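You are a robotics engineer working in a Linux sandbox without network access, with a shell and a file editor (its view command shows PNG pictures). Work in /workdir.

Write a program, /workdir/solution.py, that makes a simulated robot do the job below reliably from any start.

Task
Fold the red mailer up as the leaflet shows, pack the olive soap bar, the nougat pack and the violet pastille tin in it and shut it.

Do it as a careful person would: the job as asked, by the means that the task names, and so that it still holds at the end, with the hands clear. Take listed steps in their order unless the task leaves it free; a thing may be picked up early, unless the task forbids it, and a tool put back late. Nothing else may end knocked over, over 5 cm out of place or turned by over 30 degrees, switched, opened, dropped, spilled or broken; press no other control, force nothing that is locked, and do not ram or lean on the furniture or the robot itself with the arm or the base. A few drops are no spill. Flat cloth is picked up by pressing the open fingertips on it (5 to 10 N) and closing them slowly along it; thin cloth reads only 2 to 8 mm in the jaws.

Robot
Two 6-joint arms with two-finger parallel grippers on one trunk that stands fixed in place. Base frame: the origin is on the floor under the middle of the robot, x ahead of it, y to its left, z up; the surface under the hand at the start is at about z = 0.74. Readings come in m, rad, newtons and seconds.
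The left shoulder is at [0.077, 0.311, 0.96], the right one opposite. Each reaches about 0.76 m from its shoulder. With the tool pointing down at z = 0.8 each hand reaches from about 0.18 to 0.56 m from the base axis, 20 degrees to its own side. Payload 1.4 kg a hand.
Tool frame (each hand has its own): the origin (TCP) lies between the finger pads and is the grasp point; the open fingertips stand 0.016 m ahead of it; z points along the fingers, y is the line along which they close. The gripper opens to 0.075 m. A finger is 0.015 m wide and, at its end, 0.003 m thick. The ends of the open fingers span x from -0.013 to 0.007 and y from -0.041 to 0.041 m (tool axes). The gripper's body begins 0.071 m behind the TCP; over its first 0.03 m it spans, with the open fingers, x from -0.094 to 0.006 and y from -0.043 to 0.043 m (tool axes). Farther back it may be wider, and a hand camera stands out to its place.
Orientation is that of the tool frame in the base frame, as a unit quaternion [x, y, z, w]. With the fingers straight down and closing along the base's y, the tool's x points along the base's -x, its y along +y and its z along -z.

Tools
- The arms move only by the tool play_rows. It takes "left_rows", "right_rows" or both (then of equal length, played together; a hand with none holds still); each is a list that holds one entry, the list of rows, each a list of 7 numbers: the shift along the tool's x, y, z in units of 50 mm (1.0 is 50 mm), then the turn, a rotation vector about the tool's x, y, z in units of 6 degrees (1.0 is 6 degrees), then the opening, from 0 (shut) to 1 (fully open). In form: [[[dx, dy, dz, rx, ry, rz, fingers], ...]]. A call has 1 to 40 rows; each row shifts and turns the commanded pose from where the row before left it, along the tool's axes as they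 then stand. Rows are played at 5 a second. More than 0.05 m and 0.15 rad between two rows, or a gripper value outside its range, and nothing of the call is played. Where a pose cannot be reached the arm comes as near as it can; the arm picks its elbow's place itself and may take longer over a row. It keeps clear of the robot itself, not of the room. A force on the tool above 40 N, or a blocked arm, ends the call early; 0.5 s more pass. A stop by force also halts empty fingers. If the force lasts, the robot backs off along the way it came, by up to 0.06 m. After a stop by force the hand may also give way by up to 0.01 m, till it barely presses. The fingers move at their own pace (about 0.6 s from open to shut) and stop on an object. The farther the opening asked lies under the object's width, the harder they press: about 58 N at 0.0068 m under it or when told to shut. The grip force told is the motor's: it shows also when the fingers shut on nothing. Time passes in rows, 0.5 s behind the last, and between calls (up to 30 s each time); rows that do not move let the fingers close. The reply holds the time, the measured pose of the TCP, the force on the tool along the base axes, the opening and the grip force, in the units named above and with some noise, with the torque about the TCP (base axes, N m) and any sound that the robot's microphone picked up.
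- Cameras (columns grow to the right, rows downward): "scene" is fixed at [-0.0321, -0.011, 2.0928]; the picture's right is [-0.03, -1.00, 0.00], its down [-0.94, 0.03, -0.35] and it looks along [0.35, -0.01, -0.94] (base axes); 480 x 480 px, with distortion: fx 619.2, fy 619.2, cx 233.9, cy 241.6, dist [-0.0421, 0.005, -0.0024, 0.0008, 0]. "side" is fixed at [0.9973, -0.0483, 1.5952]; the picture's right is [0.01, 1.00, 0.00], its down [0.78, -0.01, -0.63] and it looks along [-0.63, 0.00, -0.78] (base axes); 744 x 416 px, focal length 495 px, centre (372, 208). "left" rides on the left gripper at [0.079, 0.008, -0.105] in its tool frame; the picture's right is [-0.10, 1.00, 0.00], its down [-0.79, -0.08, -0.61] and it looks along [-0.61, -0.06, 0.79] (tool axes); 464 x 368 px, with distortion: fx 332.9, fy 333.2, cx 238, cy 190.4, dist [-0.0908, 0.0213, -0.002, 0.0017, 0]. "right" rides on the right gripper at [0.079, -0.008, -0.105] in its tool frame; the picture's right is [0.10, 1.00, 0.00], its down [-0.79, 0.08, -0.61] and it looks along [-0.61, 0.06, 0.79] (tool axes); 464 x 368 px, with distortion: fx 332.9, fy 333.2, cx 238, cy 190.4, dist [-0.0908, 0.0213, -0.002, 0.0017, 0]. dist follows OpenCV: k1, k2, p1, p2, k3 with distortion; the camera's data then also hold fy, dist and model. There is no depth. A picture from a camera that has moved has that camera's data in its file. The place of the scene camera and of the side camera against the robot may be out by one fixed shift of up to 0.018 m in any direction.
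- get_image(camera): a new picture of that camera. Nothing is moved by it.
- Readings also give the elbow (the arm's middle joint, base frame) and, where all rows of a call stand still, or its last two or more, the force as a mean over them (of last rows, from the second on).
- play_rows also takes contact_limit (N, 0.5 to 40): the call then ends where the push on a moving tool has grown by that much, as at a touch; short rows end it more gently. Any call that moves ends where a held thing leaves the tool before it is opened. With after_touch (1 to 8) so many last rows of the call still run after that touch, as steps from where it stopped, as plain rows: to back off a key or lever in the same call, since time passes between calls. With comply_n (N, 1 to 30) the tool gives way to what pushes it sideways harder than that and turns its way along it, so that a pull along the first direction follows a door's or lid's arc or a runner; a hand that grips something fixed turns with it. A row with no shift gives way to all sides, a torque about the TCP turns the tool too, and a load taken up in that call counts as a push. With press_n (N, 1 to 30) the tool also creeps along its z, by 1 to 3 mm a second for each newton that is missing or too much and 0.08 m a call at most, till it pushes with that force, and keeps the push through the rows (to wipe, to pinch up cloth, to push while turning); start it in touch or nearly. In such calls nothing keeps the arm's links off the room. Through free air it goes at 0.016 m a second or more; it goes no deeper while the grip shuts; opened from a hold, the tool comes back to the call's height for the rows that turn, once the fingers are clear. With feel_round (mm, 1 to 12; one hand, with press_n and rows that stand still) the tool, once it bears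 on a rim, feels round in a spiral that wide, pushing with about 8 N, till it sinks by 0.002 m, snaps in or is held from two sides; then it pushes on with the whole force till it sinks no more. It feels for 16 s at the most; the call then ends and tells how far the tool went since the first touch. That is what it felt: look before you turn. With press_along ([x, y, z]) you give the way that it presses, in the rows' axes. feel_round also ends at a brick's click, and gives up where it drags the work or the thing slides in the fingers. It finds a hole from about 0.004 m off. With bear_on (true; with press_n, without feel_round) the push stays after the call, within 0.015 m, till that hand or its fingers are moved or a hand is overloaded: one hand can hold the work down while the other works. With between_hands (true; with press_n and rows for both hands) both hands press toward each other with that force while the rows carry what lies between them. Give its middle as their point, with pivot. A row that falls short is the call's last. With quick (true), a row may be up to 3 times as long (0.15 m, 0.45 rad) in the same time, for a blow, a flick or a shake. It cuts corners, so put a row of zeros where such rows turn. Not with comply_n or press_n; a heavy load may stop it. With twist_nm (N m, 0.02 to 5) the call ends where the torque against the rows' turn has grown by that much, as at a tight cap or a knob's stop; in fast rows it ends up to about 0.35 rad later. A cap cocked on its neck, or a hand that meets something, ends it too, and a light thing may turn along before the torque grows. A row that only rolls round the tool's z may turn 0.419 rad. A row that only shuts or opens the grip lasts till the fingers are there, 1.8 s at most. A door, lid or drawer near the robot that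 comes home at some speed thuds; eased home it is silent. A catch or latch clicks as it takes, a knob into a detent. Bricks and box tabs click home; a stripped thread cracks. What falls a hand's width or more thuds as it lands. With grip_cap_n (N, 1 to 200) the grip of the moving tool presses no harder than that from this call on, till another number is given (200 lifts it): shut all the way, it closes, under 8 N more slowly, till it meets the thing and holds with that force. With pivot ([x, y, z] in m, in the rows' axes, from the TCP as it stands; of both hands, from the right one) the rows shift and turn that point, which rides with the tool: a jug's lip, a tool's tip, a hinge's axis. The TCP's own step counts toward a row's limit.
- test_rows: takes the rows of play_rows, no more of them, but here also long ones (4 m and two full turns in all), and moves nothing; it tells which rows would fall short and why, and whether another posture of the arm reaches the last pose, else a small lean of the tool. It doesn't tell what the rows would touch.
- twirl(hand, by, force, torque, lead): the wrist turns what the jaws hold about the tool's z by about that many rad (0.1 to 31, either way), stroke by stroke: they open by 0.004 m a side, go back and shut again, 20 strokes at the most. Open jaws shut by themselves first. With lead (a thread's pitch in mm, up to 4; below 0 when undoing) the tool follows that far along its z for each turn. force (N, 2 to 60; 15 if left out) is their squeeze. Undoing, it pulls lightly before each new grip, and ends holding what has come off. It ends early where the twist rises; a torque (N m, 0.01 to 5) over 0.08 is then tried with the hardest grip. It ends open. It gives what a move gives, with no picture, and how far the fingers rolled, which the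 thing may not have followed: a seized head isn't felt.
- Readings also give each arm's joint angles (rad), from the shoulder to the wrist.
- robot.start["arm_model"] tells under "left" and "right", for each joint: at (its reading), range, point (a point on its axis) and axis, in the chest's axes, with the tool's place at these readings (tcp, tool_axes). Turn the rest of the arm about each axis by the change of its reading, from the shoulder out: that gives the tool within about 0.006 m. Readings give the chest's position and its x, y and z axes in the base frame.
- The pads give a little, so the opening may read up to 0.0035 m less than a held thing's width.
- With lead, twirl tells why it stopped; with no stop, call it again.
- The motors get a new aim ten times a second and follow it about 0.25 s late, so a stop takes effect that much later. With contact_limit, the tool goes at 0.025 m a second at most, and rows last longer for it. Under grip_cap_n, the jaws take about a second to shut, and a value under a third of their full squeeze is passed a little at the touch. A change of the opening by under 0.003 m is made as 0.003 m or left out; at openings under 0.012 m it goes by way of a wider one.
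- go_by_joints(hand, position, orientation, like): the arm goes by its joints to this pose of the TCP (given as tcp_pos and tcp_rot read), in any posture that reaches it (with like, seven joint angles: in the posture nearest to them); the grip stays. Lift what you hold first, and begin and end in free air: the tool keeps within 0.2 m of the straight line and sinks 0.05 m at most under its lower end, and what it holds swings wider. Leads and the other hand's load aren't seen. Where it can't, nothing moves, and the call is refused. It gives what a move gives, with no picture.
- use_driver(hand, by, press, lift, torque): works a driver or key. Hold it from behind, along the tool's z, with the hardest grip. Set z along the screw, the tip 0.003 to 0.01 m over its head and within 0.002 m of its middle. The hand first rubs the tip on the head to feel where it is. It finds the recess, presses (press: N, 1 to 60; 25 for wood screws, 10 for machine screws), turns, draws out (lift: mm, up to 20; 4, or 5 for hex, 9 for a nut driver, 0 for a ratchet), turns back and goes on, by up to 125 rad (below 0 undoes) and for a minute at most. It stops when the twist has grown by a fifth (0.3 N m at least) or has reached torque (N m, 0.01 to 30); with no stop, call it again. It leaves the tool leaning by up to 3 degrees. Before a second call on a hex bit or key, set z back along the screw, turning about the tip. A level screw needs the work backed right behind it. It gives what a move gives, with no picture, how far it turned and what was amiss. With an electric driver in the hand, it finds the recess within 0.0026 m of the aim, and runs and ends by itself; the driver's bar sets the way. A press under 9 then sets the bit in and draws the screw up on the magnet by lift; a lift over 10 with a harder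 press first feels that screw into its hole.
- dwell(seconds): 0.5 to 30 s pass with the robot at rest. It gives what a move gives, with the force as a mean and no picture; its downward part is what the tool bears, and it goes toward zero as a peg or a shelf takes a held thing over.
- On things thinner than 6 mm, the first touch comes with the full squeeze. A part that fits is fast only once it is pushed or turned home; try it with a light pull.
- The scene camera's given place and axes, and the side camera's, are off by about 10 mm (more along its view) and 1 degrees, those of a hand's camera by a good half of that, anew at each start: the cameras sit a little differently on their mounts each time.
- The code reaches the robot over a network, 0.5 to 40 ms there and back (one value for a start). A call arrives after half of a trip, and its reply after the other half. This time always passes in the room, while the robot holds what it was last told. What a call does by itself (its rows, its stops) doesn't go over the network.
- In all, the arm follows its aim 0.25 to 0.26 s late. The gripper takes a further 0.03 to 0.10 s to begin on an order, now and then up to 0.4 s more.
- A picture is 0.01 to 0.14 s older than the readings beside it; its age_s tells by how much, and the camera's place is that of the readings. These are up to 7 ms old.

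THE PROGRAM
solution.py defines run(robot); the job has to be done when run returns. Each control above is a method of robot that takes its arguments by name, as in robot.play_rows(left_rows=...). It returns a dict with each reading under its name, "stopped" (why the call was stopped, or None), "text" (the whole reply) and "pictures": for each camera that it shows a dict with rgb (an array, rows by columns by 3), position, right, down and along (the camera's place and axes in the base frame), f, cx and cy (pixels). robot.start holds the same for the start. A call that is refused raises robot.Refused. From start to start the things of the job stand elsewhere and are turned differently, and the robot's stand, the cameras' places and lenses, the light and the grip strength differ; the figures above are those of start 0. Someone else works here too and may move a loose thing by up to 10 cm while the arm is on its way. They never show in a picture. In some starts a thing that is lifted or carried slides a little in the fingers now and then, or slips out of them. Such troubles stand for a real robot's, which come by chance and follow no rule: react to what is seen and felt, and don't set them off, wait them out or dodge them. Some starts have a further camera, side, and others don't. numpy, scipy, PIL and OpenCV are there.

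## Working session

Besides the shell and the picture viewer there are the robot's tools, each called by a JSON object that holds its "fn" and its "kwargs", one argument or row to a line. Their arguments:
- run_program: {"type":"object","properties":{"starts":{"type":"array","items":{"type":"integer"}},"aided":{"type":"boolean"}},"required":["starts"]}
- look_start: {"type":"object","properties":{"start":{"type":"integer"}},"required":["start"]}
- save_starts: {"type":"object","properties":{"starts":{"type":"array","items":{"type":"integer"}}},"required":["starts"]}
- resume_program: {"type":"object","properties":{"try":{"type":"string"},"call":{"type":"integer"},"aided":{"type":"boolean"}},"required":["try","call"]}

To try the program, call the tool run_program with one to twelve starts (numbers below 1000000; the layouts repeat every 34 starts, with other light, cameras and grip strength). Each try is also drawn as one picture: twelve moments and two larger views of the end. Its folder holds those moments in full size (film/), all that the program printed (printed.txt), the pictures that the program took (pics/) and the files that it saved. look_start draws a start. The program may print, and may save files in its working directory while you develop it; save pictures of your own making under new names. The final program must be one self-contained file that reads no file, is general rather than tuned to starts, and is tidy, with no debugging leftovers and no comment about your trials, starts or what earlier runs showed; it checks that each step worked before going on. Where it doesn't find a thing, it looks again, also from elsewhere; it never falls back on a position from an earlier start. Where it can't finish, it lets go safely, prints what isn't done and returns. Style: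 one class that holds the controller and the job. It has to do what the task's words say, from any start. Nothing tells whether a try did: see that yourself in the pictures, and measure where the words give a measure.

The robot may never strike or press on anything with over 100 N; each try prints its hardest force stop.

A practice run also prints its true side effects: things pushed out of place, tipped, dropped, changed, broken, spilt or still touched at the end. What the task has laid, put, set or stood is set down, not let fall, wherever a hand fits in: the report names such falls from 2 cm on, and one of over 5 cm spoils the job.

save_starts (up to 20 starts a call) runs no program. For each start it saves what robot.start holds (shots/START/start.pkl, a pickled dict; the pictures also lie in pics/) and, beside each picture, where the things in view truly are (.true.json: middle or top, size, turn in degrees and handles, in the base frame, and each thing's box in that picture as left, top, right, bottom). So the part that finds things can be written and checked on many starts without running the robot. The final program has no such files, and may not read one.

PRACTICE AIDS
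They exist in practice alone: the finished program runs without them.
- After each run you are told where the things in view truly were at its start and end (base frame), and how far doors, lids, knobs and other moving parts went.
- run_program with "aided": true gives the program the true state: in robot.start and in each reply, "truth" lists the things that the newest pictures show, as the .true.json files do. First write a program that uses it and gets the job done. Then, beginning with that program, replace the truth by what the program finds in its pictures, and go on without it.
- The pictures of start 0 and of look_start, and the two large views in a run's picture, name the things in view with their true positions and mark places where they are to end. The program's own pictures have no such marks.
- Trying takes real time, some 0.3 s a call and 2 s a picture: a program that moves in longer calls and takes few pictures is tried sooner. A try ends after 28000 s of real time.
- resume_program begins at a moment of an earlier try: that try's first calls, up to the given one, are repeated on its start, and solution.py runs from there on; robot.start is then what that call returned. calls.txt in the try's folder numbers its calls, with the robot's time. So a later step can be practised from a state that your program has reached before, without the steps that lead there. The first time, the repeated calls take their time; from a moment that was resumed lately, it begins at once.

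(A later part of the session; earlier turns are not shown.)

```bash
cd /workdir; cat src/25_table* src/30_cal*
```

```text
    # ------------------------------------------------------------------ the table and the goods

    def survey(self, views):
        """Finds the bare strip of table round the blank: its near, left and right ends and the leaflet's foot."""
        cell = 0.004
        xs, ys = np.arange(0.08, 1.0, cell), np.arange(-0.7, 0.7, cell)
        bare = np.zeros((len(xs), len(ys)))
        for view in views:
            red_green, green_blue, green = np.moveaxis(view['colour'], -1, 0)
            off = np.maximum(np.abs(red_green) / 0.08, np.abs(green_blue) / 0.12)
            votes = 0.9 * ((off < 1) & (np.abs(green) < 0.45)) - 1.1 * ((off > 1.7) | (green < -1.1))
            bare += self.from_above(view, votes * ~(view['red'] | view['hidden']), xs, ys)

        def end(votes, start, way):
            """The index up to which the votes, counted from a start, are most for bare table."""
            return start + way * int(np.cumsum(votes[start::way]).argmax())

        i, j = np.searchsorted(xs, self.at(0.04, 0, 0)[0]), np.searchsorted(ys, self.at(0.04, 0, 0)[1])
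        rows = slice(i - 15, i + 35)
        for _ in range(2):
            right, left = (end(bare[rows].sum(axis=0), j, way) for way in (-1, 1))
            near = end(bare[:, right:left].sum(axis=1), i, -1)
            rows = slice(near, i + 35)
        self.near, self.left, self.right = xs[near], ys[left], ys[right]
        beyond = cv2.blur(bare, (5, 1))
        foot = np.array([xs[end(beyond[:, k] + 0.05, near + int(0.41 / cell), 1)] for k in range(right, left + 1)])
        self.far = np.stack([ys[right:left + 1], minimum_filter(median_filter(foot, 41), 5)], axis=1)

    def room_on_table(self, points):
        """How far points keep from the table's near and left edges, from the mat and from the leaflet."""
        x, y = points[..., 0], points[..., 1]
        return np.array([x - self.near, self.left - y, y - self.right, np.interp(y, *self.far.T) - x])

    def clutter(self, without=None):
        """Points on what stands about: the parts on the mat, the leaflets that lean back behind, and the goods."""
        x, y = np.meshgrid(np.arange(self.near, 0.9, 0.008), np.arange(-0.72, 0.5, 0.008))
        foot = np.where(y < self.right, self.near + 0.4, np.interp(y, *self.far.T))
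        mat = y < self.right
        for pose in self.goods.values():
            mat &= np.hypot(x - pose[0], y - pose[1]) > 0.07
        height = np.maximum(0.068 * mat, np.minimum(2 * (x - foot), 0.27) * (y < self.left))
        points = [np.stack([x, y, TABLE + height * part], axis=-1)[height > 0] for part in (0.3, 0.65, 1)]
        for name, pose in self.goods.items():
            outline = self.outline(name, pose)
            points += [np.linspace(outline, outline.mean(axis=0), 4).reshape(-1, 3)] * (name != without)
        return np.vstack(points)

    @staticmethod
    def outline(name, pose, top=THICK):
        """Points round the top face of one of the goods at a pose (x, y, heading of its length)."""
        width, length, _ = GOODS[name]
        around = np.arange(24) * np.pi / 12
        ring = np.stack([np.cos(around), np.sin(around)], axis=1)
        if width != length:
            ring /= np.abs(ring).max(axis=1)[:, None]
        return np.c_[ring * [length / 2, width / 2], np.zeros(24)] @ turn('z', pose[2]).T + [*pose[:2], TABLE + top]

    @staticmethod
    def likeness(name, view, inside):
        """For each pixel, from -1 to 1, how much it looks like one of the goods; 0 where the robot is in the way.

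        Inside the box no table shows, and the red card tints the goods. An overexposed channel only gives a bound."""
        def distance(colours):
            errors = (view['colour'] - np.array(colours)[:, None, None]).astype('f')
            errors[..., :2] *= ~view['glaring'] | (errors[..., :2] > 0)
            errors[..., 2] *= np.where(errors[..., 2] > 0, 0.3, 0.15)
            return np.linalg.norm(errors * [1, 0.8, 1], axis=-1).min(axis=0)

        tints = np.outer(range(1 + 2 * inside), [0.1, -0.02, -0.3])
        others = [(0.61, -0.26, -0.5), (0.9, -0.15, -1.3)] if inside else [
            (0, 0, 0), (0, 0, -0.6), (0.3, -0.13, -0.3), (0.61, -0.26, -0.5), (-0.24, -0.38, -0.8), (-0.26, -0.42, 0.55),
            (-0.55, -0.9, -0.7)]
        mine = distance([colour + tint for colour in GOODS[name][2] for tint in tints])
        rest = distance(others + [GOODS[other][2][0] + tint for other in GOODS if other != name for tint in tints])
        return np.clip(2 * (rest - mine) / (rest + mine), -1, 1) * ~view['hidden']

    def screened(self, view, point):
        """Where in a view the panels are that stand between the camera and a point."""
        return self.silhouette(view, {name: (axes, origin) for name, (axes, origin) in self.frames().items()
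                                      if (view['place'] - origin) @ axes[:, 2] * ((point - origin) @ axes[:, 2]) < 0}) > 0

    def mouth(self, view):
        """Where in a view the open top of the box is."""
        corners = np.array([self.at(a * 0.051, b * 0.084, 0.064) for a, b in ((1, 1), (1, -1), (-1, -1), (-1, 1))])
        return cv2.fillConvexPoly(np.zeros(view['red'].shape, 'u1'), np.round(self.project(view, corners)).astype('i'), 1) > 0

    def spot(self, name, views, around=None, inside=False):
        """The pose of one of the goods: on the strip, within 0.13 m of a place, or in the box; None if it doesn't show."""
        cell, half, top, strict = 0.003, 22, THICK + CARD * inside, 1 if around is None or inside else 0.4
        low, high = ([self.near, self.right], [self.near + 0.5, self.left]) if around is None else (
            around[:2] - 0.13, around[:2] + 0.13)
        xs, ys = (np.arange(a - half * cell, b + half * cell, cell) for a, b in zip(low, high))
        images = [self.likeness(name, view, inside) * (self.mouth(view) if inside else 1) for view in views]
        if around is not None:
            images = [image * ~self.screened(view, np.r_[around[:2], TABLE + top]) for view, image in zip(views, images)]
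        evidence = np.sum([self.from_above(view, image, xs, ys, top) for view, image in zip(views, images)], axis=0)
        room = self.room_on_table(np.stack(np.meshgrid(xs, ys, indexing='ij'), axis=-1))
        on_table = (np.moveaxis(room, 0, -1) > [-0.012, -0.012, -0.025, 0.01]).all(axis=-1)
        evidence = np.where(on_table, evidence, np.minimum(evidence, 0)).astype('f')
        orange = np.sum([self.from_above(view, np.clip(10 * view['colour'][..., 1] - 0.35, -0.35, 1) * ~view['hidden'], xs, ys, top)
                         for view in views], axis=0).astype('f')
        best = (0.15 * GOODS[name][0] * GOODS[name][1] / cell ** 2, None)
        for heading in range(0, 180, 10):
            shape, middle = np.zeros((2, 2 * half + 1, 2 * half + 1), 'f')
            for image, share in ((shape, 1), (middle, 0.76)):
                corners = self.outline(name, (0, 0, 0)) * [share, 1, 1] @ turn('z', heading).T
                cv2.fillPoly(image, [np.round(corners[:, 1::-1] / cell + half).astype('i')], 1)
            rim = strict * (cv2.dilate(shape, np.ones((7, 7), 'u1')) - shape)
            scores = (cv2.matchTemplate(evidence, shape, cv2.TM_CCORR)
                      - cv2.matchTemplate(np.maximum(evidence, 0), rim, cv2.TM_CCORR))
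            if name == 'nougat pack' and around is None:
                scores *= cv2.matchTemplate(orange, shape - middle, cv2.TM_CCORR) > 5
            for x, y, _ in self.decoys[name] * (around is None):
                scores *= np.hypot(xs[half:-half, None] - x, ys[half:-half] - y) > 0.03
            _, score, _, (j, i) = cv2.minMaxLoc(scores)
            if score > best[0]:
                best = (score, np.array([xs[i + half], ys[j + half], heading]))
        if best[1] is None:
            return None
        xs, ys = (np.arange(-0.075, 0.075, 0.0015) + centre for centre in best[1][:2])
        grid = np.stack([*np.meshgrid(xs, ys, indexing='ij'), np.ones((len(xs), len(ys)))], axis=-1).astype('f')
        images = [self.from_above(view, image, xs, ys, top) for view, image in zip(views, images)]

        def shapes(pose):
            upper, lower = self.outline(name, pose, top), self.outline(name, pose, top - THICK)
            for view in views:
                cast = lower + (view['place'] - lower) * THICK / (view['place'][2] - lower[0, 2])
                faces = ConvexHull(np.vstack([upper, cast])[:, :2]).equations.astype('f')
                yield np.clip(0.5 - (grid @ faces.T).max(axis=-1) / 0.003, 0, 1)

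        pose = minimize(lambda pose: -sum((shape * image).sum() for shape, image in zip(shapes(pose), images)), best[1],
                        method='Nelder-Mead', options=dict(
                            initial_simplex=best[1] + np.vstack([np.zeros(3), np.diag([0.004, 0.004, 7])]), maxfev=70)).x
        shown = max((shape * np.sign(image)).sum() / shape.sum() for shape, image in zip(shapes(pose), images))
        return pose if shown > 0.35 * strict ** 2 else None
    # ------------------------------------------------------------------ calibrating on the flat blank

    @staticmethod
    def lean(yaw=0.0, pitch=0.0, roll=0.0):
        """Tool axes: at zero the fingers point down and close along y, with the camera toward the robot.

        Roll tips the pads so that the fingers point to the left; pitch points them away from the camera."""
        return turn('z', yaw) @ turn('x', roll) @ turn('y', -pitch) @ TOOL_DOWN

    def viewpoints(self, hand, count):
        """Poses as unlike each other as may be from which a hand's camera sees much of the blank."""
        s = SIDE[hand]
        place, axes = self.mount[hand]
        rim = np.vstack([self.rim[name][0] @ frame.T + origin for name, (frame, origin) in self.frames().items()
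                         if name not in ('floor', 'back', 'lid')])
        choices = []
        for yaw, (tilt, way), distance, a in itertools.product(
                range(-150, 61, 30), [(0, 0), (35, 0), (35, -50), (35, -100), (55, -100), (35, 60)],
                (0.22, 0.27, 0.32), (-0.02, 0.08)):
            tool = turn([np.sin(np.radians(s * way)), -np.cos(np.radians(way)), 0], tilt) @ self.lean(s * yaw)
            gaze = tool @ [-0.42, 0, 0.91]
            camera = self.at(a, 0, 0) - distance * gaze
            tip = camera - tool @ place
            joints, room = self.motor_joints(hand, tip, tool)
            seen = (rim - camera) @ tool @ axes
            x, y = seen[:, :2].T / np.maximum(seen[:, 2], 1e-3)
            shown = ((np.abs(x) < 0.65) & (y > -0.55) & (y < np.where(np.abs(x) < 0.2, 0.3, -0.05))).mean()
            if (room > 0.15 and joints[2] > 1 and gaze[2] < -0.6 and shown > 0.4 and tip[2] > TABLE + 0.09 and camera[0] > 0.22
                    and camera[2] > TABLE + 0.13 and 0.27 < tip[0] < 0.54 and s * tip[1] > -0.22):
                choices.append((shown, joints, (tip, tool, 1.0)))
        chosen = [max(choices, key=lambda choice: choice[0])] if choices else []
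        while 0 < len(chosen) < min(count, len(choices)):
            chosen.append(max(choices, key=lambda choice: choice[0] * min(
                np.linalg.norm((choice[1] - other[1]) * [1, 1, 1, 2, 2, 1]) for other in chosen)))
        route = chosen[:1]
        while len(route) < len(chosen):
            route.append(min((choice for choice in chosen if not any(choice is done for done in route)),
                             key=lambda choice: np.abs(choice[1] - route[-1][1]).max()))
        return [choice[2] for choice in route]

    def fingertips(self, views):
        """Pixels of the two open fingertips, where the pictures of one hand show them against colour."""
        colour = np.max([view['light'][..., 0] - view['light'][..., 2] for view in views], axis=0)
        grey = (colour < 0.45 * np.median(colour[:150])).astype('u1')
        found = []
        for y in (-0.039, 0.039):
            point = np.array([0.0045, y, 0.0])
            column, line = self.project(views[0], point, self.mount[views[0]['name']]).astype(int)
            window = cv2.morphologyEx(grey[line - 40:line + 50, column - 35:column + 35], cv2.MORPH_OPEN,
                                      np.ones((3, 3), 'u1'))
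            lines, columns = np.nonzero(window)
            if len(lines) > 100 and lines.min() > 2:
                found.append((point, np.array([columns[lines < lines.min() + 2].mean() + column - 35,
                                               lines.min() - 0.5 + line - 40])))
        return found

    def solve_calibration(self, shots, stated, tips):
        """Joint offsets, camera mounts and the blank's pose that best explain what the hands' cameras saw.

        A shot is a view, its camera's pose in the blank's frame and the whitener of that pose's error.
        Gives each shot's misfit."""
        guess = self.box.copy()
        arm = np.r_[np.radians([0.6, 0.6, 0.6, 4, 1.5, 2.5]), [0.005] * 3, [0.007] * 3, [0.003] * 3, [0.008] * 2]
        slack = np.r_[arm, arm, 0.03, 0.03, 3]

        def apply(x):
            for hand, part in zip(SIDE, x[:-3].reshape(2, -1)):
                self.offset[hand] = part[:6]
                self.mount[hand] = (stated[hand][0] + part[6:9], spin(part[9:12]) @ stated[hand][1])
                # The readings are about right straight ahead of the shoulder, whatever the joints' offsets.
                ahead = np.array([0.35, 0.3 * SIDE[hand], 0.85])
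                tilt = spin([*part[15:], 0])
                tip = self.forward(hand, self.inverse(hand, ahead, TOOL_DOWN)[0] + part[:6])[0]
                self.base[hand] = (ahead + part[12:15] - tilt @ tip, tilt)
            self.box = guess + x[-3:]

        def errors(x):
            apply(x)
            heading, found = turn('z', self.box[2]), []
            for view, (place, axes), whitener in shots:
                self.place_camera(view)
                found.append(whitener @ np.r_[heading.T @ (view['place'] - self.at(0, 0, 0)) - place,
                                              spin_of(heading.T @ view['axes'] @ axes.T)])
            for view, point, pixel in tips:
                found.append((self.project(view, point, self.mount[view['name']]) - pixel) / 1.5)
            return np.concatenate(found)

        x = least_squares(lambda x: np.r_[errors(x), x / slack], np.zeros(len(slack)), x_scale=slack).x
        x = least_squares(lambda x: np.r_[3 * self.robust(errors(x) / 3), x / slack], x, x_scale=slack).x
        misfits = np.sqrt(np.mean(errors(x)[:6 * len(shots)].reshape(-1, 6) ** 2, axis=1))
        for hand in SIDE:
            self.goal[hand] = (*self.true_pose(hand, self.inverse(hand, *self.sent[hand])[0]), *self.goal[hand][2:])
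        return misfits

    def shot(self, view, rough):
        """A hand's view of the blank with the camera's pose against it, or None where too little of it shows."""
        if rough:
            seen, _ = self.find_blank([view])
            if abs(wrap(seen[2] - self.box[2])) < 15:
                back = turn('z', self.box[2] - seen[2])
                view['place'] = self.at(0, 0, 0) + back @ (view['place'] - [seen[0], seen[1], TABLE])
                view['axes'] = back @ view['axes']
        information = self.fit_camera(view, (30, 20, 12, 6, 3, 3), (0.015, 0.06))
        if view['matched'] < 60 or view['missed'] > 0.25 * view['matched']:
            return None
        heading = turn('z', self.box[2])
        both = np.kron(np.eye(2), heading)
        spread = both.T @ np.linalg.inv(information + np.eye(6)) @ both + np.diag([0.0007] * 3 + [0.002] * 3) ** 2
        return (view, (heading.T @ (view['place'] - self.at(0, 0, 0)), heading.T @ view['axes']),
                np.linalg.cholesky(np.linalg.inv(spread)).T)

    def calibrate(self):
        """Finds the blank, and on its known outline the true pose of both arms and of every camera."""
        stated = dict(self.mount)
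        self.park(*SIDE)
        fixed = [self.look(name) for name in self.fixed]
        self.box, _ = self.find_blank(fixed)
        shots, tips, close = [], [], []
        for hand in SIDE:
            views = []
            for pose in self.viewpoints(hand, 6):
                self.travel(hand, pose)
                views.append(self.look(hand))
                shot = self.shot(views[-1], rough=not any(done[0]['name'] == hand for done in shots))
                if shot:
                    shots.append(shot)
                    self.solve_calibration(shots, stated, tips)
            tips += [(views[0], *tip) for tip in self.fingertips(views)]
            close += views
            self.park(hand)
        while True:
            if any(sum(shot[0]['name'] == hand for shot in shots) < 3 for hand in SIDE):
                self.mount = stated
                raise Hindered('the cameras do not agree on the blank')
            misfits = self.solve_calibration(shots, stated, tips)
            if misfits.max() < 3:
                break
            del shots[misfits.argmax()]
        for view in fixed:
            self.fit_camera(view, (20, 12, 6, 3, 3), (0.012, 0.015))
            self.mount[view['name']] = (view['place'], view['axes'])
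        for view in close:
            self.place_camera(view)
        for view in fixed + close:
            view['hidden'] = self.robot_mask(view)
        self.survey(fixed + close)
        space = self.free_space(self.clutter())
        self.stations = {name: self.plan_station(name, space) for name in STATIONS}
```

```bash
cd /workdir; cat src/45_goods*; cat dev/mk.py; cat dev/ed.py
```

```text
    # ------------------------------------------------------------------ handling the goods

    def room_at(self, hand, tip, axes, space, opening=0.9):
        """How easily (rad) a hand takes a pose, its fingers clear of all that isn't low."""
        fingers = self.finger_points(opening)[::7] @ axes.T + tip
        clear = space(fingers[fingers[:, 2] > TABLE + 0.022]).min() > 0.007 and fingers[:, 2].min() > TABLE
        return self.ease(hand, tip, axes, space) if clear else -1.0

    def gaze(self, hand, point, distances, yaws, slope=0):
        """Has a hand's camera look at a point, slope degrees off straight down or near that; None if it can't."""
        space, choices = self.surroundings(), []
        for distance, yaw, pitch in itertools.product(distances, yaws, slope + np.arange(-25, 21, 10)):
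            axes = self.lean(yaw, pitch)
            ray = axes @ [-0.42, 0, 0.91]
            tip = point - distance * ray - axes @ self.mount[hand][0]
            room = min(self.room_at(hand, tip, axes, space), 10 * (space(tip) - 0.02), 0.2)
            wish = np.cos(np.radians(pitch + 25 - slope)) - distance / 2 - abs(yaw - yaws[0]) / 3000
            choices.append((room + wish - 9 * (room < 0.05), tip, axes))
        score, tip, axes = max(choices, key=lambda choice: choice[0])
        if score < 0:
            return None
        self.travel(hand, (tip, axes, 1.0))
        return self.look(hand)

    def find(self, name):
        """Finds one of the goods with the fixed cameras, else with the hands' cameras from place after place."""
        self.goods.pop(name, None)
        views, pose = [self.look(camera) for camera in self.fixed], None
        for some in [views] + [[view] for view in views]:
            pose = self.spot(name, some) if pose is None else pose
        for (hand, s), (x, y) in itertools.product(SIDE.items(), [(0.2, 0.1), (0.38, 0.1), (0.25, 0.3)]):
            if pose is None:
                point = np.array([self.near + x, (self.left if s > 0 else self.right) - s * y, TABLE])
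                self.park(OTHER[hand])
                view = self.gaze(hand, point, [0.33], s * np.array([-90, -60, -30, 0, 30]))
                pose = view and self.spot(name, [view])
        if pose is None:
            self.decoys[name].clear()
            raise Hindered(f'the {name} is nowhere to be seen')
        self.goods[name] = pose

    def grasp_pose(self, place, yaw, pitch):
        """The pose of the jaws round a thing that lies on the table."""
        axes = self.lean(yaw, pitch)
        return np.array([*place[:2], TABLE + 0.004 + 0.01 * np.sin(np.radians(pitch))]) + 0.003 * axes[:, 0] * [1, 1, 0], axes

    def best_grasp(self, name, pose, pitches, hands, space):
        """The hand, yaw and pitch by which one of the goods at a pose is taken most easily; None if it can't be."""
        width, length, _ = GOODS[name]
        others = np.vstack([self.outline(other, at) for other, at in self.goods.items() if other != name] + [FREE])
        yaws = [(yaw, 0) for yaw in range(-180, 180, 15)] if width == length else [
            (pose[2] + way + skew, abs(skew)) for way in (0, 180) for skew in (0, -12, 12)]
        best = (0.04, None)
        for hand, pitch, (yaw, skew) in itertools.product(hands, pitches, yaws):
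            tip, axes = self.grasp_pose(pose, yaw, pitch)
            fingers = tip + np.outer([-1, 1], axes[:, 1]) * (width / 2 + 0.015)
            room = min(self.room_at(hand, tip, axes, space), 0.35,
                       20 * (np.linalg.norm(fingers[:, None] - others, axis=-1).min() - 0.008))
            if room > best[0]:
                room = min(room, self.room_at(hand, tip - 0.06 * axes[:, 2], axes, space))
                score = room * (1 - skew / 20) - 0.0002 * abs(wrap(yaw + 20 * SIDE[hand])) - 0.001 * abs(pitch - pitches[0])
                best = max(best, (score, (hand, yaw, pitch)), key=lambda choice: choice[0])
        return best[1]

    def elbow_room(self, name, points):
        """How far points keep from the ends of the bare strip and, with room for a finger, from mailer and other goods."""
        things = [self.outline(other, at) for other, at in self.goods.items() if other != name]
        things = [np.linspace(outline, outline.mean(axis=0), 3).reshape(-1, 3) for outline in things]
        gaps = [KDTree(np.vstack(part)[:, :2]).query(points[..., :2])[0] - more
                for part, more in ((things + [FREE], 0.02), (self.card_points(), 0.006))]
        return np.vstack([gaps, self.room_on_table(points)]).min(axis=0)

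    def free_place(self, name, grasps, space, now, later):
        """One of the grasps, and a pose in which it can lay one of the goods out of the way of the steps that come now.

        Better still if the pose is out of the way of the later steps too, and if it can be packed from there."""
        places = np.array(list(itertools.product(np.arange(self.near, 0.7, 0.01), np.arange(self.right, self.left, 0.01))))
        places = places[self.elbow_room(name, places) > GOODS[name][0] / 2 + 0.006]
        poses = np.array([(*place, heading) for place in places for heading in range(-80, 81, 20)])
        outlines = np.array([self.outline(name, (0, 0, heading))[::3] for heading in range(-80, 81, 20)])
        outlines = (outlines + np.c_[places, np.zeros(len(places))][:, None, None]).reshape(-1, 8, 3)
        gap = self.elbow_room(name, outlines).min(axis=1) - 0.004
        if now:
            gap = np.minimum(gap, self.clear_of_work(outlines, now).min(axis=1) - 0.008)
        poses, outlines, gap = poses[gap > 0], outlines[gap > 0], gap[gap > 0]
        cost = -6 * np.minimum(gap, 0.025)
        if later and len(poses):
            cost += 0.3 * (self.clear_of_work(outlines, later).min(axis=1) < 0.012)
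        best = (np.inf, None)
        for hand, yaw, pitch in grasps:
            costs = (cost + np.linalg.norm(poses[:, :2] - [0.45, 0.25 * SIDE[hand]], axis=1)
                     + np.linalg.norm(poses[:, :2] - self.goods[name][:2], axis=1) / 2
                     + 0.0005 * np.abs(poses[:, 2] + 20 * SIDE[hand]))
            for index in np.argsort(costs)[:1500]:
                pose = poses[index]
                if costs[index] < best[0] and self.room_at(hand, *self.grasp_pose(pose, pose[2], pitch), space) > 0.15:
                    handy = self.room_at(hand, *self.grasp_pose(pose, pose[2], PACKING[name].pitch), space) > 0.15
                    best = min(best, (costs[index] + 0.15 * (not handy), ((hand, yaw, pitch), pose)), key=lambda choice: choice[0])
        if best[1] is None:
            raise Hindered(f'there is no free place for the {name}')
        return best[1]

    def pull_nearer(self, name):
        """Draws one of the goods that can't be taken where it lies toward the robot, by one end, so that it trails."""
        pose, space = self.goods[name], self.surroundings(name)
        hand = 'left' if pose[1] > self.box[1] else 'right'
        outward = np.degrees(np.arctan2(pose[1] - 0.3 * SIDE[hand], pose[0] - 0.06))
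        choices = []
        for off, way, roll in itertools.product(range(-60, 61, 15), (-1, 1), (30, 42, 54)):
            pull, lengthwise = -0.1 * turn('z', outward + off)[:, 0], turn('z', pose[2])[:, 0]
            tip = [*pose[:2], TABLE + THICK] + lengthwise * np.sign(lengthwise @ pull) * (GOODS[name][1] / 2 - 0.016)
            axes = self.lean(outward + 90 * way, 0, -roll * way)
            gap = self.elbow_room(name, np.linspace(tip + pull / 3, tip + pull, 4)).min()
            room = min(self.room_at(hand, at, axes, space, 0.0) for at in (tip, tip + 0.03 * UP, tip + pull))
            choices.append((min(room, 0.3) + 8 * min(gap, 0.03) - abs(off) / 1000 - roll / 2000 - (room < 0), tip, axes, pull))
        score, tip, axes, pull = max(choices, key=lambda choice: choice[0])
        if score < 0:
            raise Hindered(f'the {name} is out of reach')
        self.travel(hand, (tip + 0.015 * UP, axes, 0.0), -0.015 * UP)
        self.settle(hand, 0.003)
        self.move(hand, (tip,), (None, None, None, -3.5 * UP), (tip + pull, None, None, 15 * pull - 3.5 * UP), step=0.008)
        self.shift(hand, 0.04 * UP)
        self.park(hand)
        self.find(name)

    def pick(self, name, hand, yaw, pitch):
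        """Takes one of the goods after a last look from close by; gives the middle of its underside in tool axes."""
        width, length, _ = GOODS[name]
        was = self.goods[name]
        tip, axes = self.grasp_pose(was, yaw, pitch)
        self.travel(hand, (tip + axes @ [0.012, 0, -0.06], axes, 1.0))
        pose = self.spot(name, [self.look(hand)], was)
        turned = 0 if pose is None or width == length else wrap(pose[2] - was[2], 180)
        self.decoys[name] = self.decoys[name] + [was] if pose is None else []
        if pose is None or np.linalg.norm(pose[:2] - was[:2]) > 0.025 or abs(turned) > 20:
            raise Hindered(f'the {name} is no longer where it was')
        self.goods[name] = pose
        tip, axes = self.grasp_pose(pose, yaw + turned, pitch)
        self.move(hand, (tip - 0.03 * axes[:, 2], axes, min(1.0, (width + 0.026) / JAW)))
        self.settle(hand)
        self.move(hand, (tip,), (None, None, None, -3 * UP), (None,), (None, None, None, -UP), step=0.01)
        self.grip(hand, 0.0, grip_cap_n=PACKING[name].grip)
        if abs(self.width(hand) - width) > 0.007:
            raise Hindered(f'the {name} is not in the jaws')
        tip, axes = self.pose(hand)
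        underside = (self.outline(name, self.goods.pop(name), 0.0) - tip) @ axes
        self.load = Load(name, hand, tip, axes, underside)
        self.shift(hand, (0.085 if pose[1] < self.right + 0.09 else 0.04) * UP)
        return underside.mean(axis=0) * [1, 0, 1]

    def set_down(self, name, hand, tip, axes, down, slide=FREE):
        """Carries one of the goods to a pose, coming in along down, sets it down there, slides it on and lets go."""
        width = GOODS[name][0]
        self.travel(hand, (tip - down, axes, 0.0), -0.01 * UP)
        self.settle(hand, 0.002)
        if self.width(hand) < 0.008:
            raise Hindered(f'the {name} has slipped out')
        self.load = None
        self.move(hand, (tip - 0.009 * down / -down[2],), step=0.012)
        with contextlib.suppress(Hindered):
            self.settle(hand, 0.002)
        self.move(hand, (tip + 0.003 * UP,), (tip + slide,), (tip + slide - 0.002 * UP,), step=0.004)
        self.move(hand, (tip + slide, None, (width + 0.007) / JAW), (None,))
        self.move(hand, (tip + 0.015 * UP,), (tip - 1.2 * down,), step=0.012, grip_cap_n=200)

    def move_aside(self, name, now=(), later=()):
        """Lays one of the goods where it is out of the way of these steps and easy to take."""
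        self.find(name)
        space = self.surroundings(name)
        grasps = [self.best_grasp(name, self.goods[name], [pitch], SIDE, space) for pitch in (15, 30, 42, 0)]
        if not any(grasps):
            return self.pull_nearer(name)
        (hand, yaw, pitch), pose = self.free_place(name, filter(None, grasps), space, now, later)
        held, axes = self.pick(name, hand, yaw, pitch), self.lean(pose[2], pitch)
        self.set_down(name, hand, [*pose[:2], TABLE] - axes @ held, axes, -(0.085 if pose[1] < self.right + 0.09 else 0.04) * UP)
        self.goods[name] = pose
        self.park(hand)
        self.find(name)

    def look_inside(self, name, hand):
        """Looks for one of the goods in the box; gives its place (a, b) there and its heading, or None."""
        view = self.gaze(hand, self.at(0, PACKING[name].b / 2, 0.02), [0.25, 0.3, 0.36],
                         self.box[2] - SIDE[hand] * np.array([0, 30, 60, 90]))
        self.park(hand)
        views = [self.look(camera) for camera in self.fixed]
        self.fit_mailer(views, ())
        pose = self.spot(name, views + [view] * bool(view), self.box, inside=True)
        if pose is not None:
            pose = turn('z', -self.box[2]) @ (pose - self.box)
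            return pose if (np.abs(pose[:2]) < [0.045, 0.075]).all() else None

    def put_in(self, name, hand, yaw, pitch):
        """Takes one of the goods and sets it down in its place in the box."""
        a, b, slide, heading, _, tilt, _ = PACKING[name]
        self.carried.add(name)
        held = self.pick(name, hand, yaw, pitch)
        with contextlib.suppress(Hindered):
            self.track()
        level = turn('z', self.box[2])
        tilted = level @ (turn('y', -tilt) if heading else turn('x', tilt * np.sign(b)))
        axes = tilted @ self.lean(-SIDE[hand] * heading, pitch)
        underside = self.at(a, b, CARD + GOODS[name][0] / 2 * np.sin(np.radians(tilt)))
        beside = self.at(-0.04, 0.2 * SIDE[hand], 0.1)
        if self.room_at(hand, beside, axes, self.surroundings()) > 0.04:
            self.travel(hand, (beside, axes, 0.0))
        self.set_down(name, hand, underside - axes @ held, axes, -0.085 * (UP + tilted[:, 2] * [0.6, 0.6, 0]),
                      slide * level[:, 0])

    def push_home(self, name, pose):
        """Slides one of the goods that lies amiss in the box toward its place, under the fingertips."""
        a, b, slide = PACKING[name][:3]
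        hand = 'left' if pose[1] > 0 else 'right'
        spot = np.clip(pose[:2], [-0.03, -0.055], [0.015, 0.055])
        to = np.clip(spot + 1.2 * ([a + slide, b] - pose[:2]), [-0.03, -0.055], [0.02, 0.055])
        tip, end = self.at(*spot, CARD + THICK), self.at(*to, CARD + THICK)
        self.travel(hand, (tip + 0.02 * UP, self.aim(0, 20), 0.0), -0.05 * UP)
        self.settle(hand, 0.003)
        self.move(hand, (tip,), (None, None, None, -3.5 * UP), (end, None, None, 25 * (end - tip) - 3.5 * UP), step=0.006)
        self.shift(hand, 0.09 * UP)
        return self.look_inside(name, hand)

    def pack(self, name):
        """Packs one of the goods, and sees that it lies clear of where the tuck flap and the wings will come."""
        self.slide(self.stations['packing'])
        pose = self.look_inside(name, 'left') if name in self.carried else None
        if pose is None:
            self.find(name)
            grasp = self.best_grasp(name, self.goods[name], [PACKING[name].pitch], SIDE, self.surroundings(name))
            if grasp is None:
                return self.move_aside(name)
            self.put_in(name, *grasp)
            pose = self.look_inside(name, grasp[0])
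        for pushes in range(3):
            if pose is None:
                raise Hindered(f'the {name} is not in the box')
            a, b, _ = self.outline(name, pose).T
            astray = np.linalg.norm(pose[:2] - PACKING[name][:2]) > 0.025 and not pushes
            if pushes == 2 or not astray and a.min() > -0.044 and np.abs(b[a < 0.015]).max(initial=0) < 0.081:
                break
            pose = self.push_home(name, pose)
        self.packed[name] = pose
#!/usr/bin/env python3
# mk.py EXP[:UNTIL] [RUN TAG]  -> solution.py = src + harness + dev/EXP.py, with the state marked TAG in RUN embedded
import sys,glob,pickle,base64,os
os.chdir('/workdir')
src=''.join(open(f).read() for f in sorted(glob.glob('src/*.py')))
if sys.argv[1]!='final':
    st='None'; exp,_,until=sys.argv[1].partition(':')
    S=[]
    for r,tag in zip(sys.argv[2::2],sys.argv[3::2]):
        run=sorted(glob.glob('runs/*'+r))[-1]; s=pickle.load(open(run+'/states.pkl','rb'))[tag]
        s['clock']=[float(l.split()[1]) for l in open(run+'/calls.txt') if l.split()[0]==str(s['n'])][0]; S.append(s); print('resume',os.path.basename(run),'call',s['n'],s['clock'])
    if S: st='pickle.loads(__import__("base64").b64decode(%r))'%base64.b64encode(pickle.dumps(S))
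    src=src[:src.index('def run(robot)')]+open('dev/harness.py').read()+'STATE='+st+'\nUNTIL=%r\n'%(until or None)+open('dev/'+exp+'.py').read()
open('solution.py','w').write(src); compile(src,'solution.py','exec')
import re,os
os.chdir('/workdir')
import glob
def sub(a,b,n=1):
    fs=[f for f in sorted(glob.glob('src/*.py')) if a in open(f).read()]; assert fs and (n==0 or sum(open(f).read().count(a) for f in fs)==1),('sub',len(fs),a)
    for f in fs: t=open(f).read(); open(f,'w').write(t.replace(a,b))
def fn(name,new):
    for f in sorted(glob.glob('src/*.py')):
        t=open(f).read(); m=re.search(r'^(    @staticmethod\n)?    def %s\(.*?(?=\n\n    (def |@static|# ---)|\n*\Z|\n\n\ndef run)'%name,t,re.S|re.M)
        if m: open(f,'w').write(t[:m.start()]+new.strip('\n')+t[m.end():] if new else t[:m.start()].rstrip('\n')+t[m.end():]); return
    assert 0,name
```

```bash
cd /workdir; cat dev/tr | head -40; dev/tr 084_start29 222 233 r | cut -c1-260; dev/lg 084 26 'left wall' | cut -c1-300 | head -30
```

```text
#!/bin/bash
# tr RUN_startN from to [hand letter]
awk -v a=$2 -v b=$3 -v h=$4 '{n=substr($1,2)+0} n>=a&&n<=b&&(h==""||$2==h)' /workdir/runs/*$1/trace.txt
#224 r at [2 -86 76] err [2 2 0] F [4 5 -2] cmdF [0 0 0] w 0.0
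#225 r at [-1 -87 76] err [-1 0 -0] F [3 5 -1] cmdF [0 0 0] w 0.0
#226 r at [-0 -89 76] err [-0 -1 0] F [-1 -1 -0] cmdF [0 0 0] w 0.0
#227 r at [1 -88 77] err [1 -0 1] F [-0 -2 0] cmdF [0 0 0] w 0.0
#228 r at [-0 -86 77] err [-0 1 1] F [0 -1 1] cmdF [0 0 0] w 0.0
#229 r at [1 -88 76] err [1 -1 -0] F [1 3 1] cmdF [0 0 0] w 0.0
#230 r at [-2 -86 65] err [-2 2 -4] F [-0 -1 1] cmdF [0 0 -16] w 0.0
#233 r at [-2 -86 65] err [-0 -0 -0] F [0 1 -1] cmdF [0 0 0] w 22.0
== 084_start26
#297 18 locking left wall | = B(450 -38 -15) RT=93 RI=86/90 | = B(416 -128 9) | = B(416 -129 9) LO=49 | ~ STOP stopped in row 2 (left hand): the held thing left the tool; the commanded pose is now the measured one [] | ~ SOUND click, click | = B(415 -129 9) back=89 LBE=90 LO=90 LT=82/90 LI=98/90 | =
#345 19 packing soap bar | = B(390 -78 7) | = B(381 -58 -4) | = B(381 -59 -4) | = B(381 -58 -4) | o soap ssl e(-2 1 0) in [9 46 11] -0 t0
#383 20 packing nougat pack | ~ STOP stopped in row 6 (right hand): the held thing left the tool; the commanded pose is now the measured one []
#392 !! While packing the nougat pack: stopped in row 6 (right hand): the held thing left the tool; the commanded pose is now the measured one | = B(381 -58 -4) lid=?/-1
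#398 21 packing nougat pack | = B(381 -59 -4) | o noug unseen ssl | = B(381 -59 -4) | = B(382 -58 -4) | o noug ssr e(-2 0 0) in [30 -30 11] -89 t0
#429 22 packing pastille tin | = B(382 -58 -3) | = B(382 -58 -4) | o past ssl e(-2 -2 0) in [-14 -31 11] 10 t0
#458 23 folding left wing | = B(382 -58 -3) | = B(402 -94 5) d(-8 6 1) | = B(401 -94 5) LW=90
#493 24 folding right wing | = B(401 -95 5) | = B(411 -100 -3) | = B(408 -101 -4) RW=93
#529 25 folding tuck flap | = B(409 -99 -4) | = B(363 -30 7) | = B(363 -30 7) | = B(363 -32 7) flap=75
#556 26 shutting lid | = B(363 -33 7) | = B(361 -26 9) d(-2 6 2) lid=92 flap=88/105 LW=90/105 RW=92/125 | gape 0 | gape 0
#579 27 END
#581 !! The mailer is folded, packed and shut. | clock 1228 real 2080 cpu 99
```

```bash
cd /workdir; cat dev/harness.py | cut -c1-260; cat dev/full.py | cut -c1-260
```

```text
# ======================= dev harness =======================
import pickle, time, os, traceback, builtins
def f3(a): return '['+' '.join('%.4g'%(round(float(x),4)) for x in np.ravel(a))+']'
ABBR={'front wall':'front','back wall':'back','tuck flap':'flap','lid':'lid','olive soap bar':'soap bar','violet pastille tin':'pastille tin'}
for _s in SIDE:
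    for _a,_b in (('front ear','front ear'),('back ear','back ear'),('outer wall','outer'),('wall top','top'),('inner wall','inner'),('lid wing','wing')): ABBR[_s+' '+_a]=_s+' '+_b
SHORT={n:(''.join(w[0] for w in n.split()).upper() if ' ' in n else n) for n in PANELS}
class Abort(Exception): pass
class Counting:
    def __init__(s,robot,job,n0): s.r=robot; s.n=n0; s.start=robot.start; s.job=job
    def __getattr__(s,k):
        f=getattr(s.r,k)
        if k=='Refused': return f
        def g(**kw):
            s.n+=1; return f(**kw)
        return g
class Dev(MailerJob):
    until=None; max_mishaps=3; spy=()
    def __init__(self,robot,state=None):
        global print
        self.logf=open('log.txt','w'); self.T={}; self.age={}; self.states={}; self.views=[]; self.fits=[]; self.shown={}; self.nstep=0; self.mishaps=0
        super().__init__(Counting(robot,self,0))
        if state: self.__dict__.update(state['d']); self.robot.n=state['n']; self.mishaps=0; self.nstep-=1
        self.take(robot.start); print=lambda *a:(builtins.print(*a),self.log('!!',*[str(x)[:170] for x in a]))
    def log(self,*a):
        self.logf.write('#%d '%self.robot.n+' '.join(f3(x) if isinstance(x,(np.ndarray,list)) else '%.4g'%x if isinstance(x,float) else str(x) for x in a)+'\n'); self.logf.flush()
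    def take(self,r):
        open('texts.txt','a').write('#%d %s\n%s\n'%(self.robot.n,[k for k in r if not k.startswith(('left','right'))],r.get('text','')[:1500]))
        super().take(r)
        if r.get('pictures'):
            for t in r.get('truth') or []:
                n=t['name'].replace('red mailer ',''); n=ABBR.get(n,n); self.T[n]=t; self.age[n]=self.robot.n
        if r.get('heard'): self.log('~ SOUND',r['heard'])
        if r.get('stopped') or 'out of reach' in r.get('text',''): self.log('~ STOP',(r.get('stopped') or '')[:110],re.findall(r'(\w+) hand out of reach.*?\((row.*?)\)',r['text']).__str__())
        if 'left_tcp_pos' in r and hasattr(self,'goal'):
            for h in SIDE:
                open('trace.txt','a').write('#%d %s at %s err %s F %s cmdF %s w %.1f\n'%(self.robot.n,h[0],f3(np.round(self.local(self.pose(h)[0])*1000)),f3(np.round(turn('z',-self.box[2])@(self.pose(h)[0]-self._goal(h)[0])*1000)),f3(np.round(turn('z',-self.bo
        return r
    def _goal(self,h): return getattr(self,'_ends',{}).get(h,self.goal[h])
    def play(self,paths,*a,**k):
        self._ends={h:(*p[-1],FREE)[:4] for h,p in paths.items()}
        try: super().play(paths,*a,**k)
        finally: self._ends={}
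    def take_up_slack(self,h):
        s=self.sent[h]; super().take_up_slack(h)
        if s is not self.sent[h]: self.log('~ SLACK',h,np.linalg.norm(s[0]-self.sent[h][0]),np.linalg.norm(spin_of(s[1].T@self.sent[h][1])))
    def command(self,hand,tip,axes,force):
        j,m=self.motor_joints(hand,tip,axes)
        if m<0 and self.robot.n!=getattr(self,'_un',0): self._un=self.robot.n; self.log('~ UNREACH',hand,tip,m,j)
        return super().command(hand,tip,axes,force)
    def look(self,name):
        v=super().look(name); v['n']=self.robot.n
        self.views.append(dict(n=self.robot.n,name=name,pic={k:v[k] for k in v if k not in('light','glaring','red_green','red','ground','colour','hidden')},T=dict(self.T),age=dict(self.age))); return v
    def true_box(self):
        m=self.T['red mailer']; return np.array([*m['centre'][:2],wrap(m['yaw']+90)])
    def fit_mailer(self,views,doubtful,*a,**k):
        before=(self.box.copy(),dict(self.fold)); r=super().fit_mailer(views,doubtful,*a,**k); n0=min(v['n'] for v in views)
        self.fits.append(dict(views=[v['n'] for v in views],doubtful=doubtful,before=before,after=(self.box.copy(),dict(self.fold)),T=dict(self.T),age=dict(self.age)))
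        out=[]
        if 'red mailer' in self.T:
            e=self.box-self.true_box(); d=self.box-before[0]; m=self.T['red mailer']
            out.append('e(%.0f %.0f %.0f)'%(e[0]*1e3,e[1]*1e3,wrap(e[2]))*int(max(abs(e[0]+.002),abs(e[1]))>.0025 or abs(wrap(e[2]))>1.5)+' tilt%g'%m['tilt']*int(m['tilt']>1))
            for k in PANELS:
                t=self.T.get(k,{}).get('now'); fresh=self.age.get(k,0)>=n0
                if t is None or k=='floor': continue
                if fresh and (abs(t-self.shown.get(k,0))>3.5 or abs(t-self.fold[k])>9): out.append('%s=%.0f'%(SHORT[k],t)+('/%.0f'%self.fold[k])*int(abs(t-self.fold[k])>3.5)); self.shown[k]=t
                elif not fresh and k in doubtful and len(doubtful)<6: out.append('%s=?/%.0f'%(SHORT[k],self.fold[k]))
        else: d=self.box-before[0]; out+=['%s/%.0f'%(SHORT[k],self.fold[k]) for k in doubtful if abs(self.fold[k])>5]
        self.log('= B(%.0f %.0f %.0f)'%(self.box[0]*1e3,self.box[1]*1e3,wrap(self.box[2])),'d(%.0f %.0f %.0f)'%(d[0]*1e3,d[1]*1e3,wrap(d[2]))*int(max(abs(d[:2]))>.005 or abs(wrap(d[2]))>3),*filter(None,out)); return r
    def spot(self,name,views,*a,**k):
        p=super().spot(name,views,*a,**k); t=self.T.get(name)
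        if p is None: self.log('o',name[:4],'unseen',''.join(v['name'][0] for v in views))
        elif t:
            e=(p[:2]-t['centre'][:2])*1e3; ey=wrap(p[2]-t['yaw']-90,180)*('tin' not in name); inbox=np.abs(self.local(np.array(t['centre']))[:2]).max()<.09
            if max(abs(e))>(9 if len(views)>1 else 4) or abs(ey)>8 or inbox: self.log('o',name[:4],''.join(v['name'][0] for v in views),'e(%.0f %.0f %.0f)'%(*e,ey),*(['in',np.round(self.local(np.array(t['centre']))*1e3),'%.0f'%wrap(t['yaw']+90-self.box[2],180)
        return p
    def mark(self,tag):
        self.states[tag]=pickle.loads(pickle.dumps(dict(n=self.robot.n,d={k:v for k,v in self.__dict__.items() if k not in('robot','logf','states','views','fits','reading','rim','until','max_mishaps','spy')})))
        pickle.dump(self.states,open('states.pkl','wb'))
    def next_step(self):
        s=super().next_step(); self.nstep+=1; self.mark(str(self.nstep)); self.save()
        what=s and (s.stations and self.make_room(s.stations) or s).what; self.log('>',self.nstep,(what or 'END').replace('the ',''))
        if self.until and what and re.search(self.until,what): raise Abort('until')
        return s
    def recover(self,c_):
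        self.mishaps+=1
        for c in self.fixed: self.look(c)
        if self.mishaps>self.max_mishaps: raise Abort('mishaps')
        super().recover(c_)
    def save(self): pickle.dump(self.views,open('views.pkl','wb')); pickle.dump(self.fits,open('fits.pkl','wb'))
    def local(self,p): return turn('z',-self.box[2])@(p-self.at(0,0,0))
    def st(self,tag,h):
        p,R=self.pose(h); self.log(tag,h[0],'at',np.round(self.local(p)*1000,1),'err',np.round(turn('z',-self.box[2])@(p-self.goal[h][0])*1000,1),'F',np.round(turn('z',-self.box[2])@self.force(h),0),'w',self.width(h)*1000)
    def see(self,tag='',*cams):
        n=self.robot.n
        for c in cams or ('side',): self.look(c)
        m=self.T.get('red mailer')
        if m: self.log('  see',tag,'M',np.round(self.local(np.array(m['centre']))*1e3),'%.0f'%wrap(m['yaw']+90-self.box[2]),'t%g'%m['tilt'],*['%s=%.0f'%(SHORT[k],t['now']) for k,t in self.T.items() if k in SHORT and self.age[k]>n and abs(t['now']-self.shown.ge
def run(robot):
    J=Dev(robot,STATE and min(STATE,key=lambda s:abs(s['clock']-robot.start.get('clock',s['clock'])))); t0=time.time()
    try: experiment(J)
    except Abort as e: J.log('ABORT',e)
    except Exception: J.log(traceback.format_exc()[-700:])
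    J.log('clock',J.reading.get('clock'),'real %.0f cpu %.0f'%(time.time()-t0,time.process_time())); J.save()
def nudge(J,side): MailerJob.nudge_back(J,side); J.see('nudged','scene')
Dev.nudge_back=nudge
def experiment(J):
    J.until=UNTIL; J.do()
def gape(J,v):
    g=MailerJob.gape(J,v); J.log('gape %.0f'%(g*1e6)); return g
Dev.gape=gape
```

```bash
cd /workdir; dev/tr 084_start26 322 346 l | cut -c1-160; dev/tx 084_start29 230 233 | cut -c1-420 | head -20; echo; dev/tr 084_start21 1 600 | grep -B1 -A1 'cmdF \[0 0 -16\] w 0' | cut -c1-120|tail -12; for s in 0 10 21 22 23 24 25 26 27 29 30 31; do grep -E 'at \[-?[0-9] -?(7|8|9)[0-9] [0-9]+\].*cmdF \[-?0 -?0 -16\]' runs/084_start$s/trace.txt | sed "s/^/$s /"; done | cut -c1-100
```

```text
#322 l at [6 87 23] err [-4 4 -3] F [-1 -2 1] cmdF [-0 2 -1] w 43.4
#323 l at [8 92 26] err [-2 3 1] F [1 -3 3] cmdF [0 0 0] w 17.3
#324 l at [10 93 26] err [-0 -2 2] F [-3 5 4] cmdF [0 0 0] w 15.6
#325 l at [10 91 26] err [-0 -4 1] F [0 1 1] cmdF [0 0 0] w 19.0
#326 l at [10 91 25] err [0 0 -4] F [-1 -0 0] cmdF [0 0 0] w 12.0
#327 l at [9 90 26] err [-1 -1 -3] F [0 -1 -2] cmdF [0 0 0] w 12.0
#328 l at [9 90 25] err [-1 -0 -3] F [-1 2 -0] cmdF [0 0 0] w 8.6
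#329 l at [7 88 35] err [-3 -7 9] F [-6 16 10] cmdF [0 0 -7] w 11.3
#330 l at [10 90 38] err [-0 -5 12] F [-1 3 1] cmdF [0 0 0] w 16.3
#331 l at [9 91 32] err [-1 -3 5] F [-1 1 1] cmdF [0 0 0] w 45.1
#332 l at [9 94 95] err [-1 -1 -2] F [3 -3 0] cmdF [0 0 0] w 60.2
#333 l at [10 95 95] err [-0 0 -2] F [0 -1 0] cmdF [0 0 0] w 60.2
#334 l at [10 94 95] err [-0 -0 -1] F [1 0 0] cmdF [0 0 0] w 60.2
#338 l at [-1 84 79] err [-1 -4 3] F [3 -7 -1] cmdF [0 0 0] w 0.0
#339 l at [-1 87 76] err [-1 -1 0] F [1 -1 -1] cmdF [0 0 0] w 0.0
#340 l at [1 88 76] err [1 0 0] F [-3 4 -0] cmdF [0 0 0] w 0.0
#341 l at [-34 126 6] err [-34 39 -63] F [-0 1 4] cmdF [0 0 -16] w 0.0
#342 l at [-1 89 114] err [-1 1 -5] F [1 -1 -1] cmdF [0 0 0] w 0.0
#230
clock: 565.9
left_tcp_pos: [0.2542, 0.4394, 0.9883]
left_tcp_rot: [-0.001, 1.0, 0.012, 0.004]
left_ft_force: [-0.5, 0.1, 0.6]
left_torque: [0.02, -0.01, -0.01]
left_grip_width: 0.0304
left_grip_force: 0.1
left_joint angles: [-0.52, -0.002, 0.0, 1.794, 1.332, 1.588, -0.518]
left_elbow: [0.0769, 0.31, 1.224]
right_tcp_pos: [0.4167, -0.109, 0.8169]
right_tcp_rot: [0.156, 0.948, -0.024, 0.275]
right_ft_force: [-0.8, -1.0, 0.7]
right_torque: [-0.03, -0.06, 0.02]
right_grip_width: 0.0
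right_grip_force: 0.2
right_joint angles: [0.579, 0.445, 0.0, 1.998, 0.297, 1.974, 0.822]
right_elbow: [0.172, -0.2271, 1.1979]
right joints allow a turn about the tool's z of: [1.222, -2.967]
chest position: [-0.0001, 0.0, 0.9598]

#64 r at [97 -2 2] err [-0 -2 -1] F [2 0 19] cmdF [0 0 -16] w 0.0
#65 l at [1 24 132] err [0 2 -5] F [1 -0 -0] cmdF [0 0 0] w 2.2
#65 r at [97 -2 2] err [-0 -2 -1] F [3 0 19] cmdF [0 0 -16] w 0.0
#66 l at [1 24 132] err [0 2 -5] F [2 -1 0] cmdF [0 0 0] w 2.2
--
#274 r at [-0 -87 76] err [-0 0 0] F [2 1 -1] cmdF [0 0 0] w 0.0
#275 r at [-5 -88 66] err [-5 -0 -3] F [-1 1 18] cmdF [0 0 -16] w 0.0
#276 r at [-1 -88 119] err [-1 -0 0] F [1 2 -1] cmdF [0 0 0] w 0.0
--
#350 l at [0 86 78] err [0 -1 2] F [-0 -0 1] cmdF [0 0 0] w 0.0
#351 l at [-44 128 8] err [-44 40 -61] F [-2 3 5] cmdF [0 0 -16] w 0.0
#352 l at [-1 86 112] err [-1 -1 -7] F [-1 1 -1] cmdF [0 0 0] w 0.0
0 #227 r at [-2 -85 66] err [-2 2 -3] F [-0 -0 20] cmdF [0 0 -16] w 0.0
0 #274 l at [-5 88 66] err [-5 0 -3] F [-0 1 20] cmdF [0 0 -16] w 0.0
21 #275 r at [-5 -88 66] err [-5 -0 -3] F [-1 1 18] cmdF [0 0 -16] w 0.0
22 #229 r at [-4 -90 65] err [-4 -2 -4] F [0 1 19] cmdF [0 0 -16] w 0.0
22 #279 l at [-3 90 67] err [-3 3 -2] F [-1 0 19] cmdF [0 0 -16] w 0.0
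23 #240 r at [-3 -89 66] err [-3 -2 -3] F [-1 1 19] cmdF [0 0 -16] w 0.0
23 #288 l at [-7 89 62] err [-7 1 -7] F [-2 -0 18] cmdF [0 0 -16] w 0.0
24 #256 r at [-3 -89 68] err [-3 -2 -1] F [-1 -1 20] cmdF [0 0 -16] w 0.0
24 #393 l at [-2 90 66] err [-2 3 -3] F [-0 -1 20] cmdF [0 0 -16] w 0.0
25 #318 r at [-3 -89 65] err [-3 -2 -4] F [-1 0 22] cmdF [0 0 -16] w 0.0
25 #364 l at [-5 89 64] err [-5 2 -5] F [-2 1 18] cmdF [0 0 -16] w 0.0
26 #293 r at [-3 -88 64] err [-3 -0 -5] F [-2 -1 20] cmdF [0 0 -16] w 0.0
27 #231 r at [-6 -89 65] err [-6 -1 -4] F [-0 1 19] cmdF [0 0 -16] w 0.0
27 #282 l at [-5 88 64] err [-5 1 -5] F [0 -2 20] cmdF [0 0 -16] w 0.0
29 #230 r at [-2 -86 65] err [-2 2 -4] F [-0 -1 1] cmdF [0 0 -16] w 0.0
29 #283 l at [-5 90 65] err [-5 2 -4] F [-0 -1 20] cmdF [0 0 -16] w 0.0
30 #290 r at [-5 -88 65] err [-5 -1 -4] F [1 0 18] cmdF [0 0 -16] w 0.0
30 #334 l at [-3 91 66] err [-3 3 -3] F [-0 -1 19] cmdF [0 0 -16] w 0.0
31 #314 r at [-6 -89 64] err [-6 -1 -5] F [-0 1 19] cmdF [0 0 -16] w 0.0
31 #362 l at [-4 89 65] err [-4 2 -4] F [-0 -1 20] cmdF [0 0 -16] w 0.0
```

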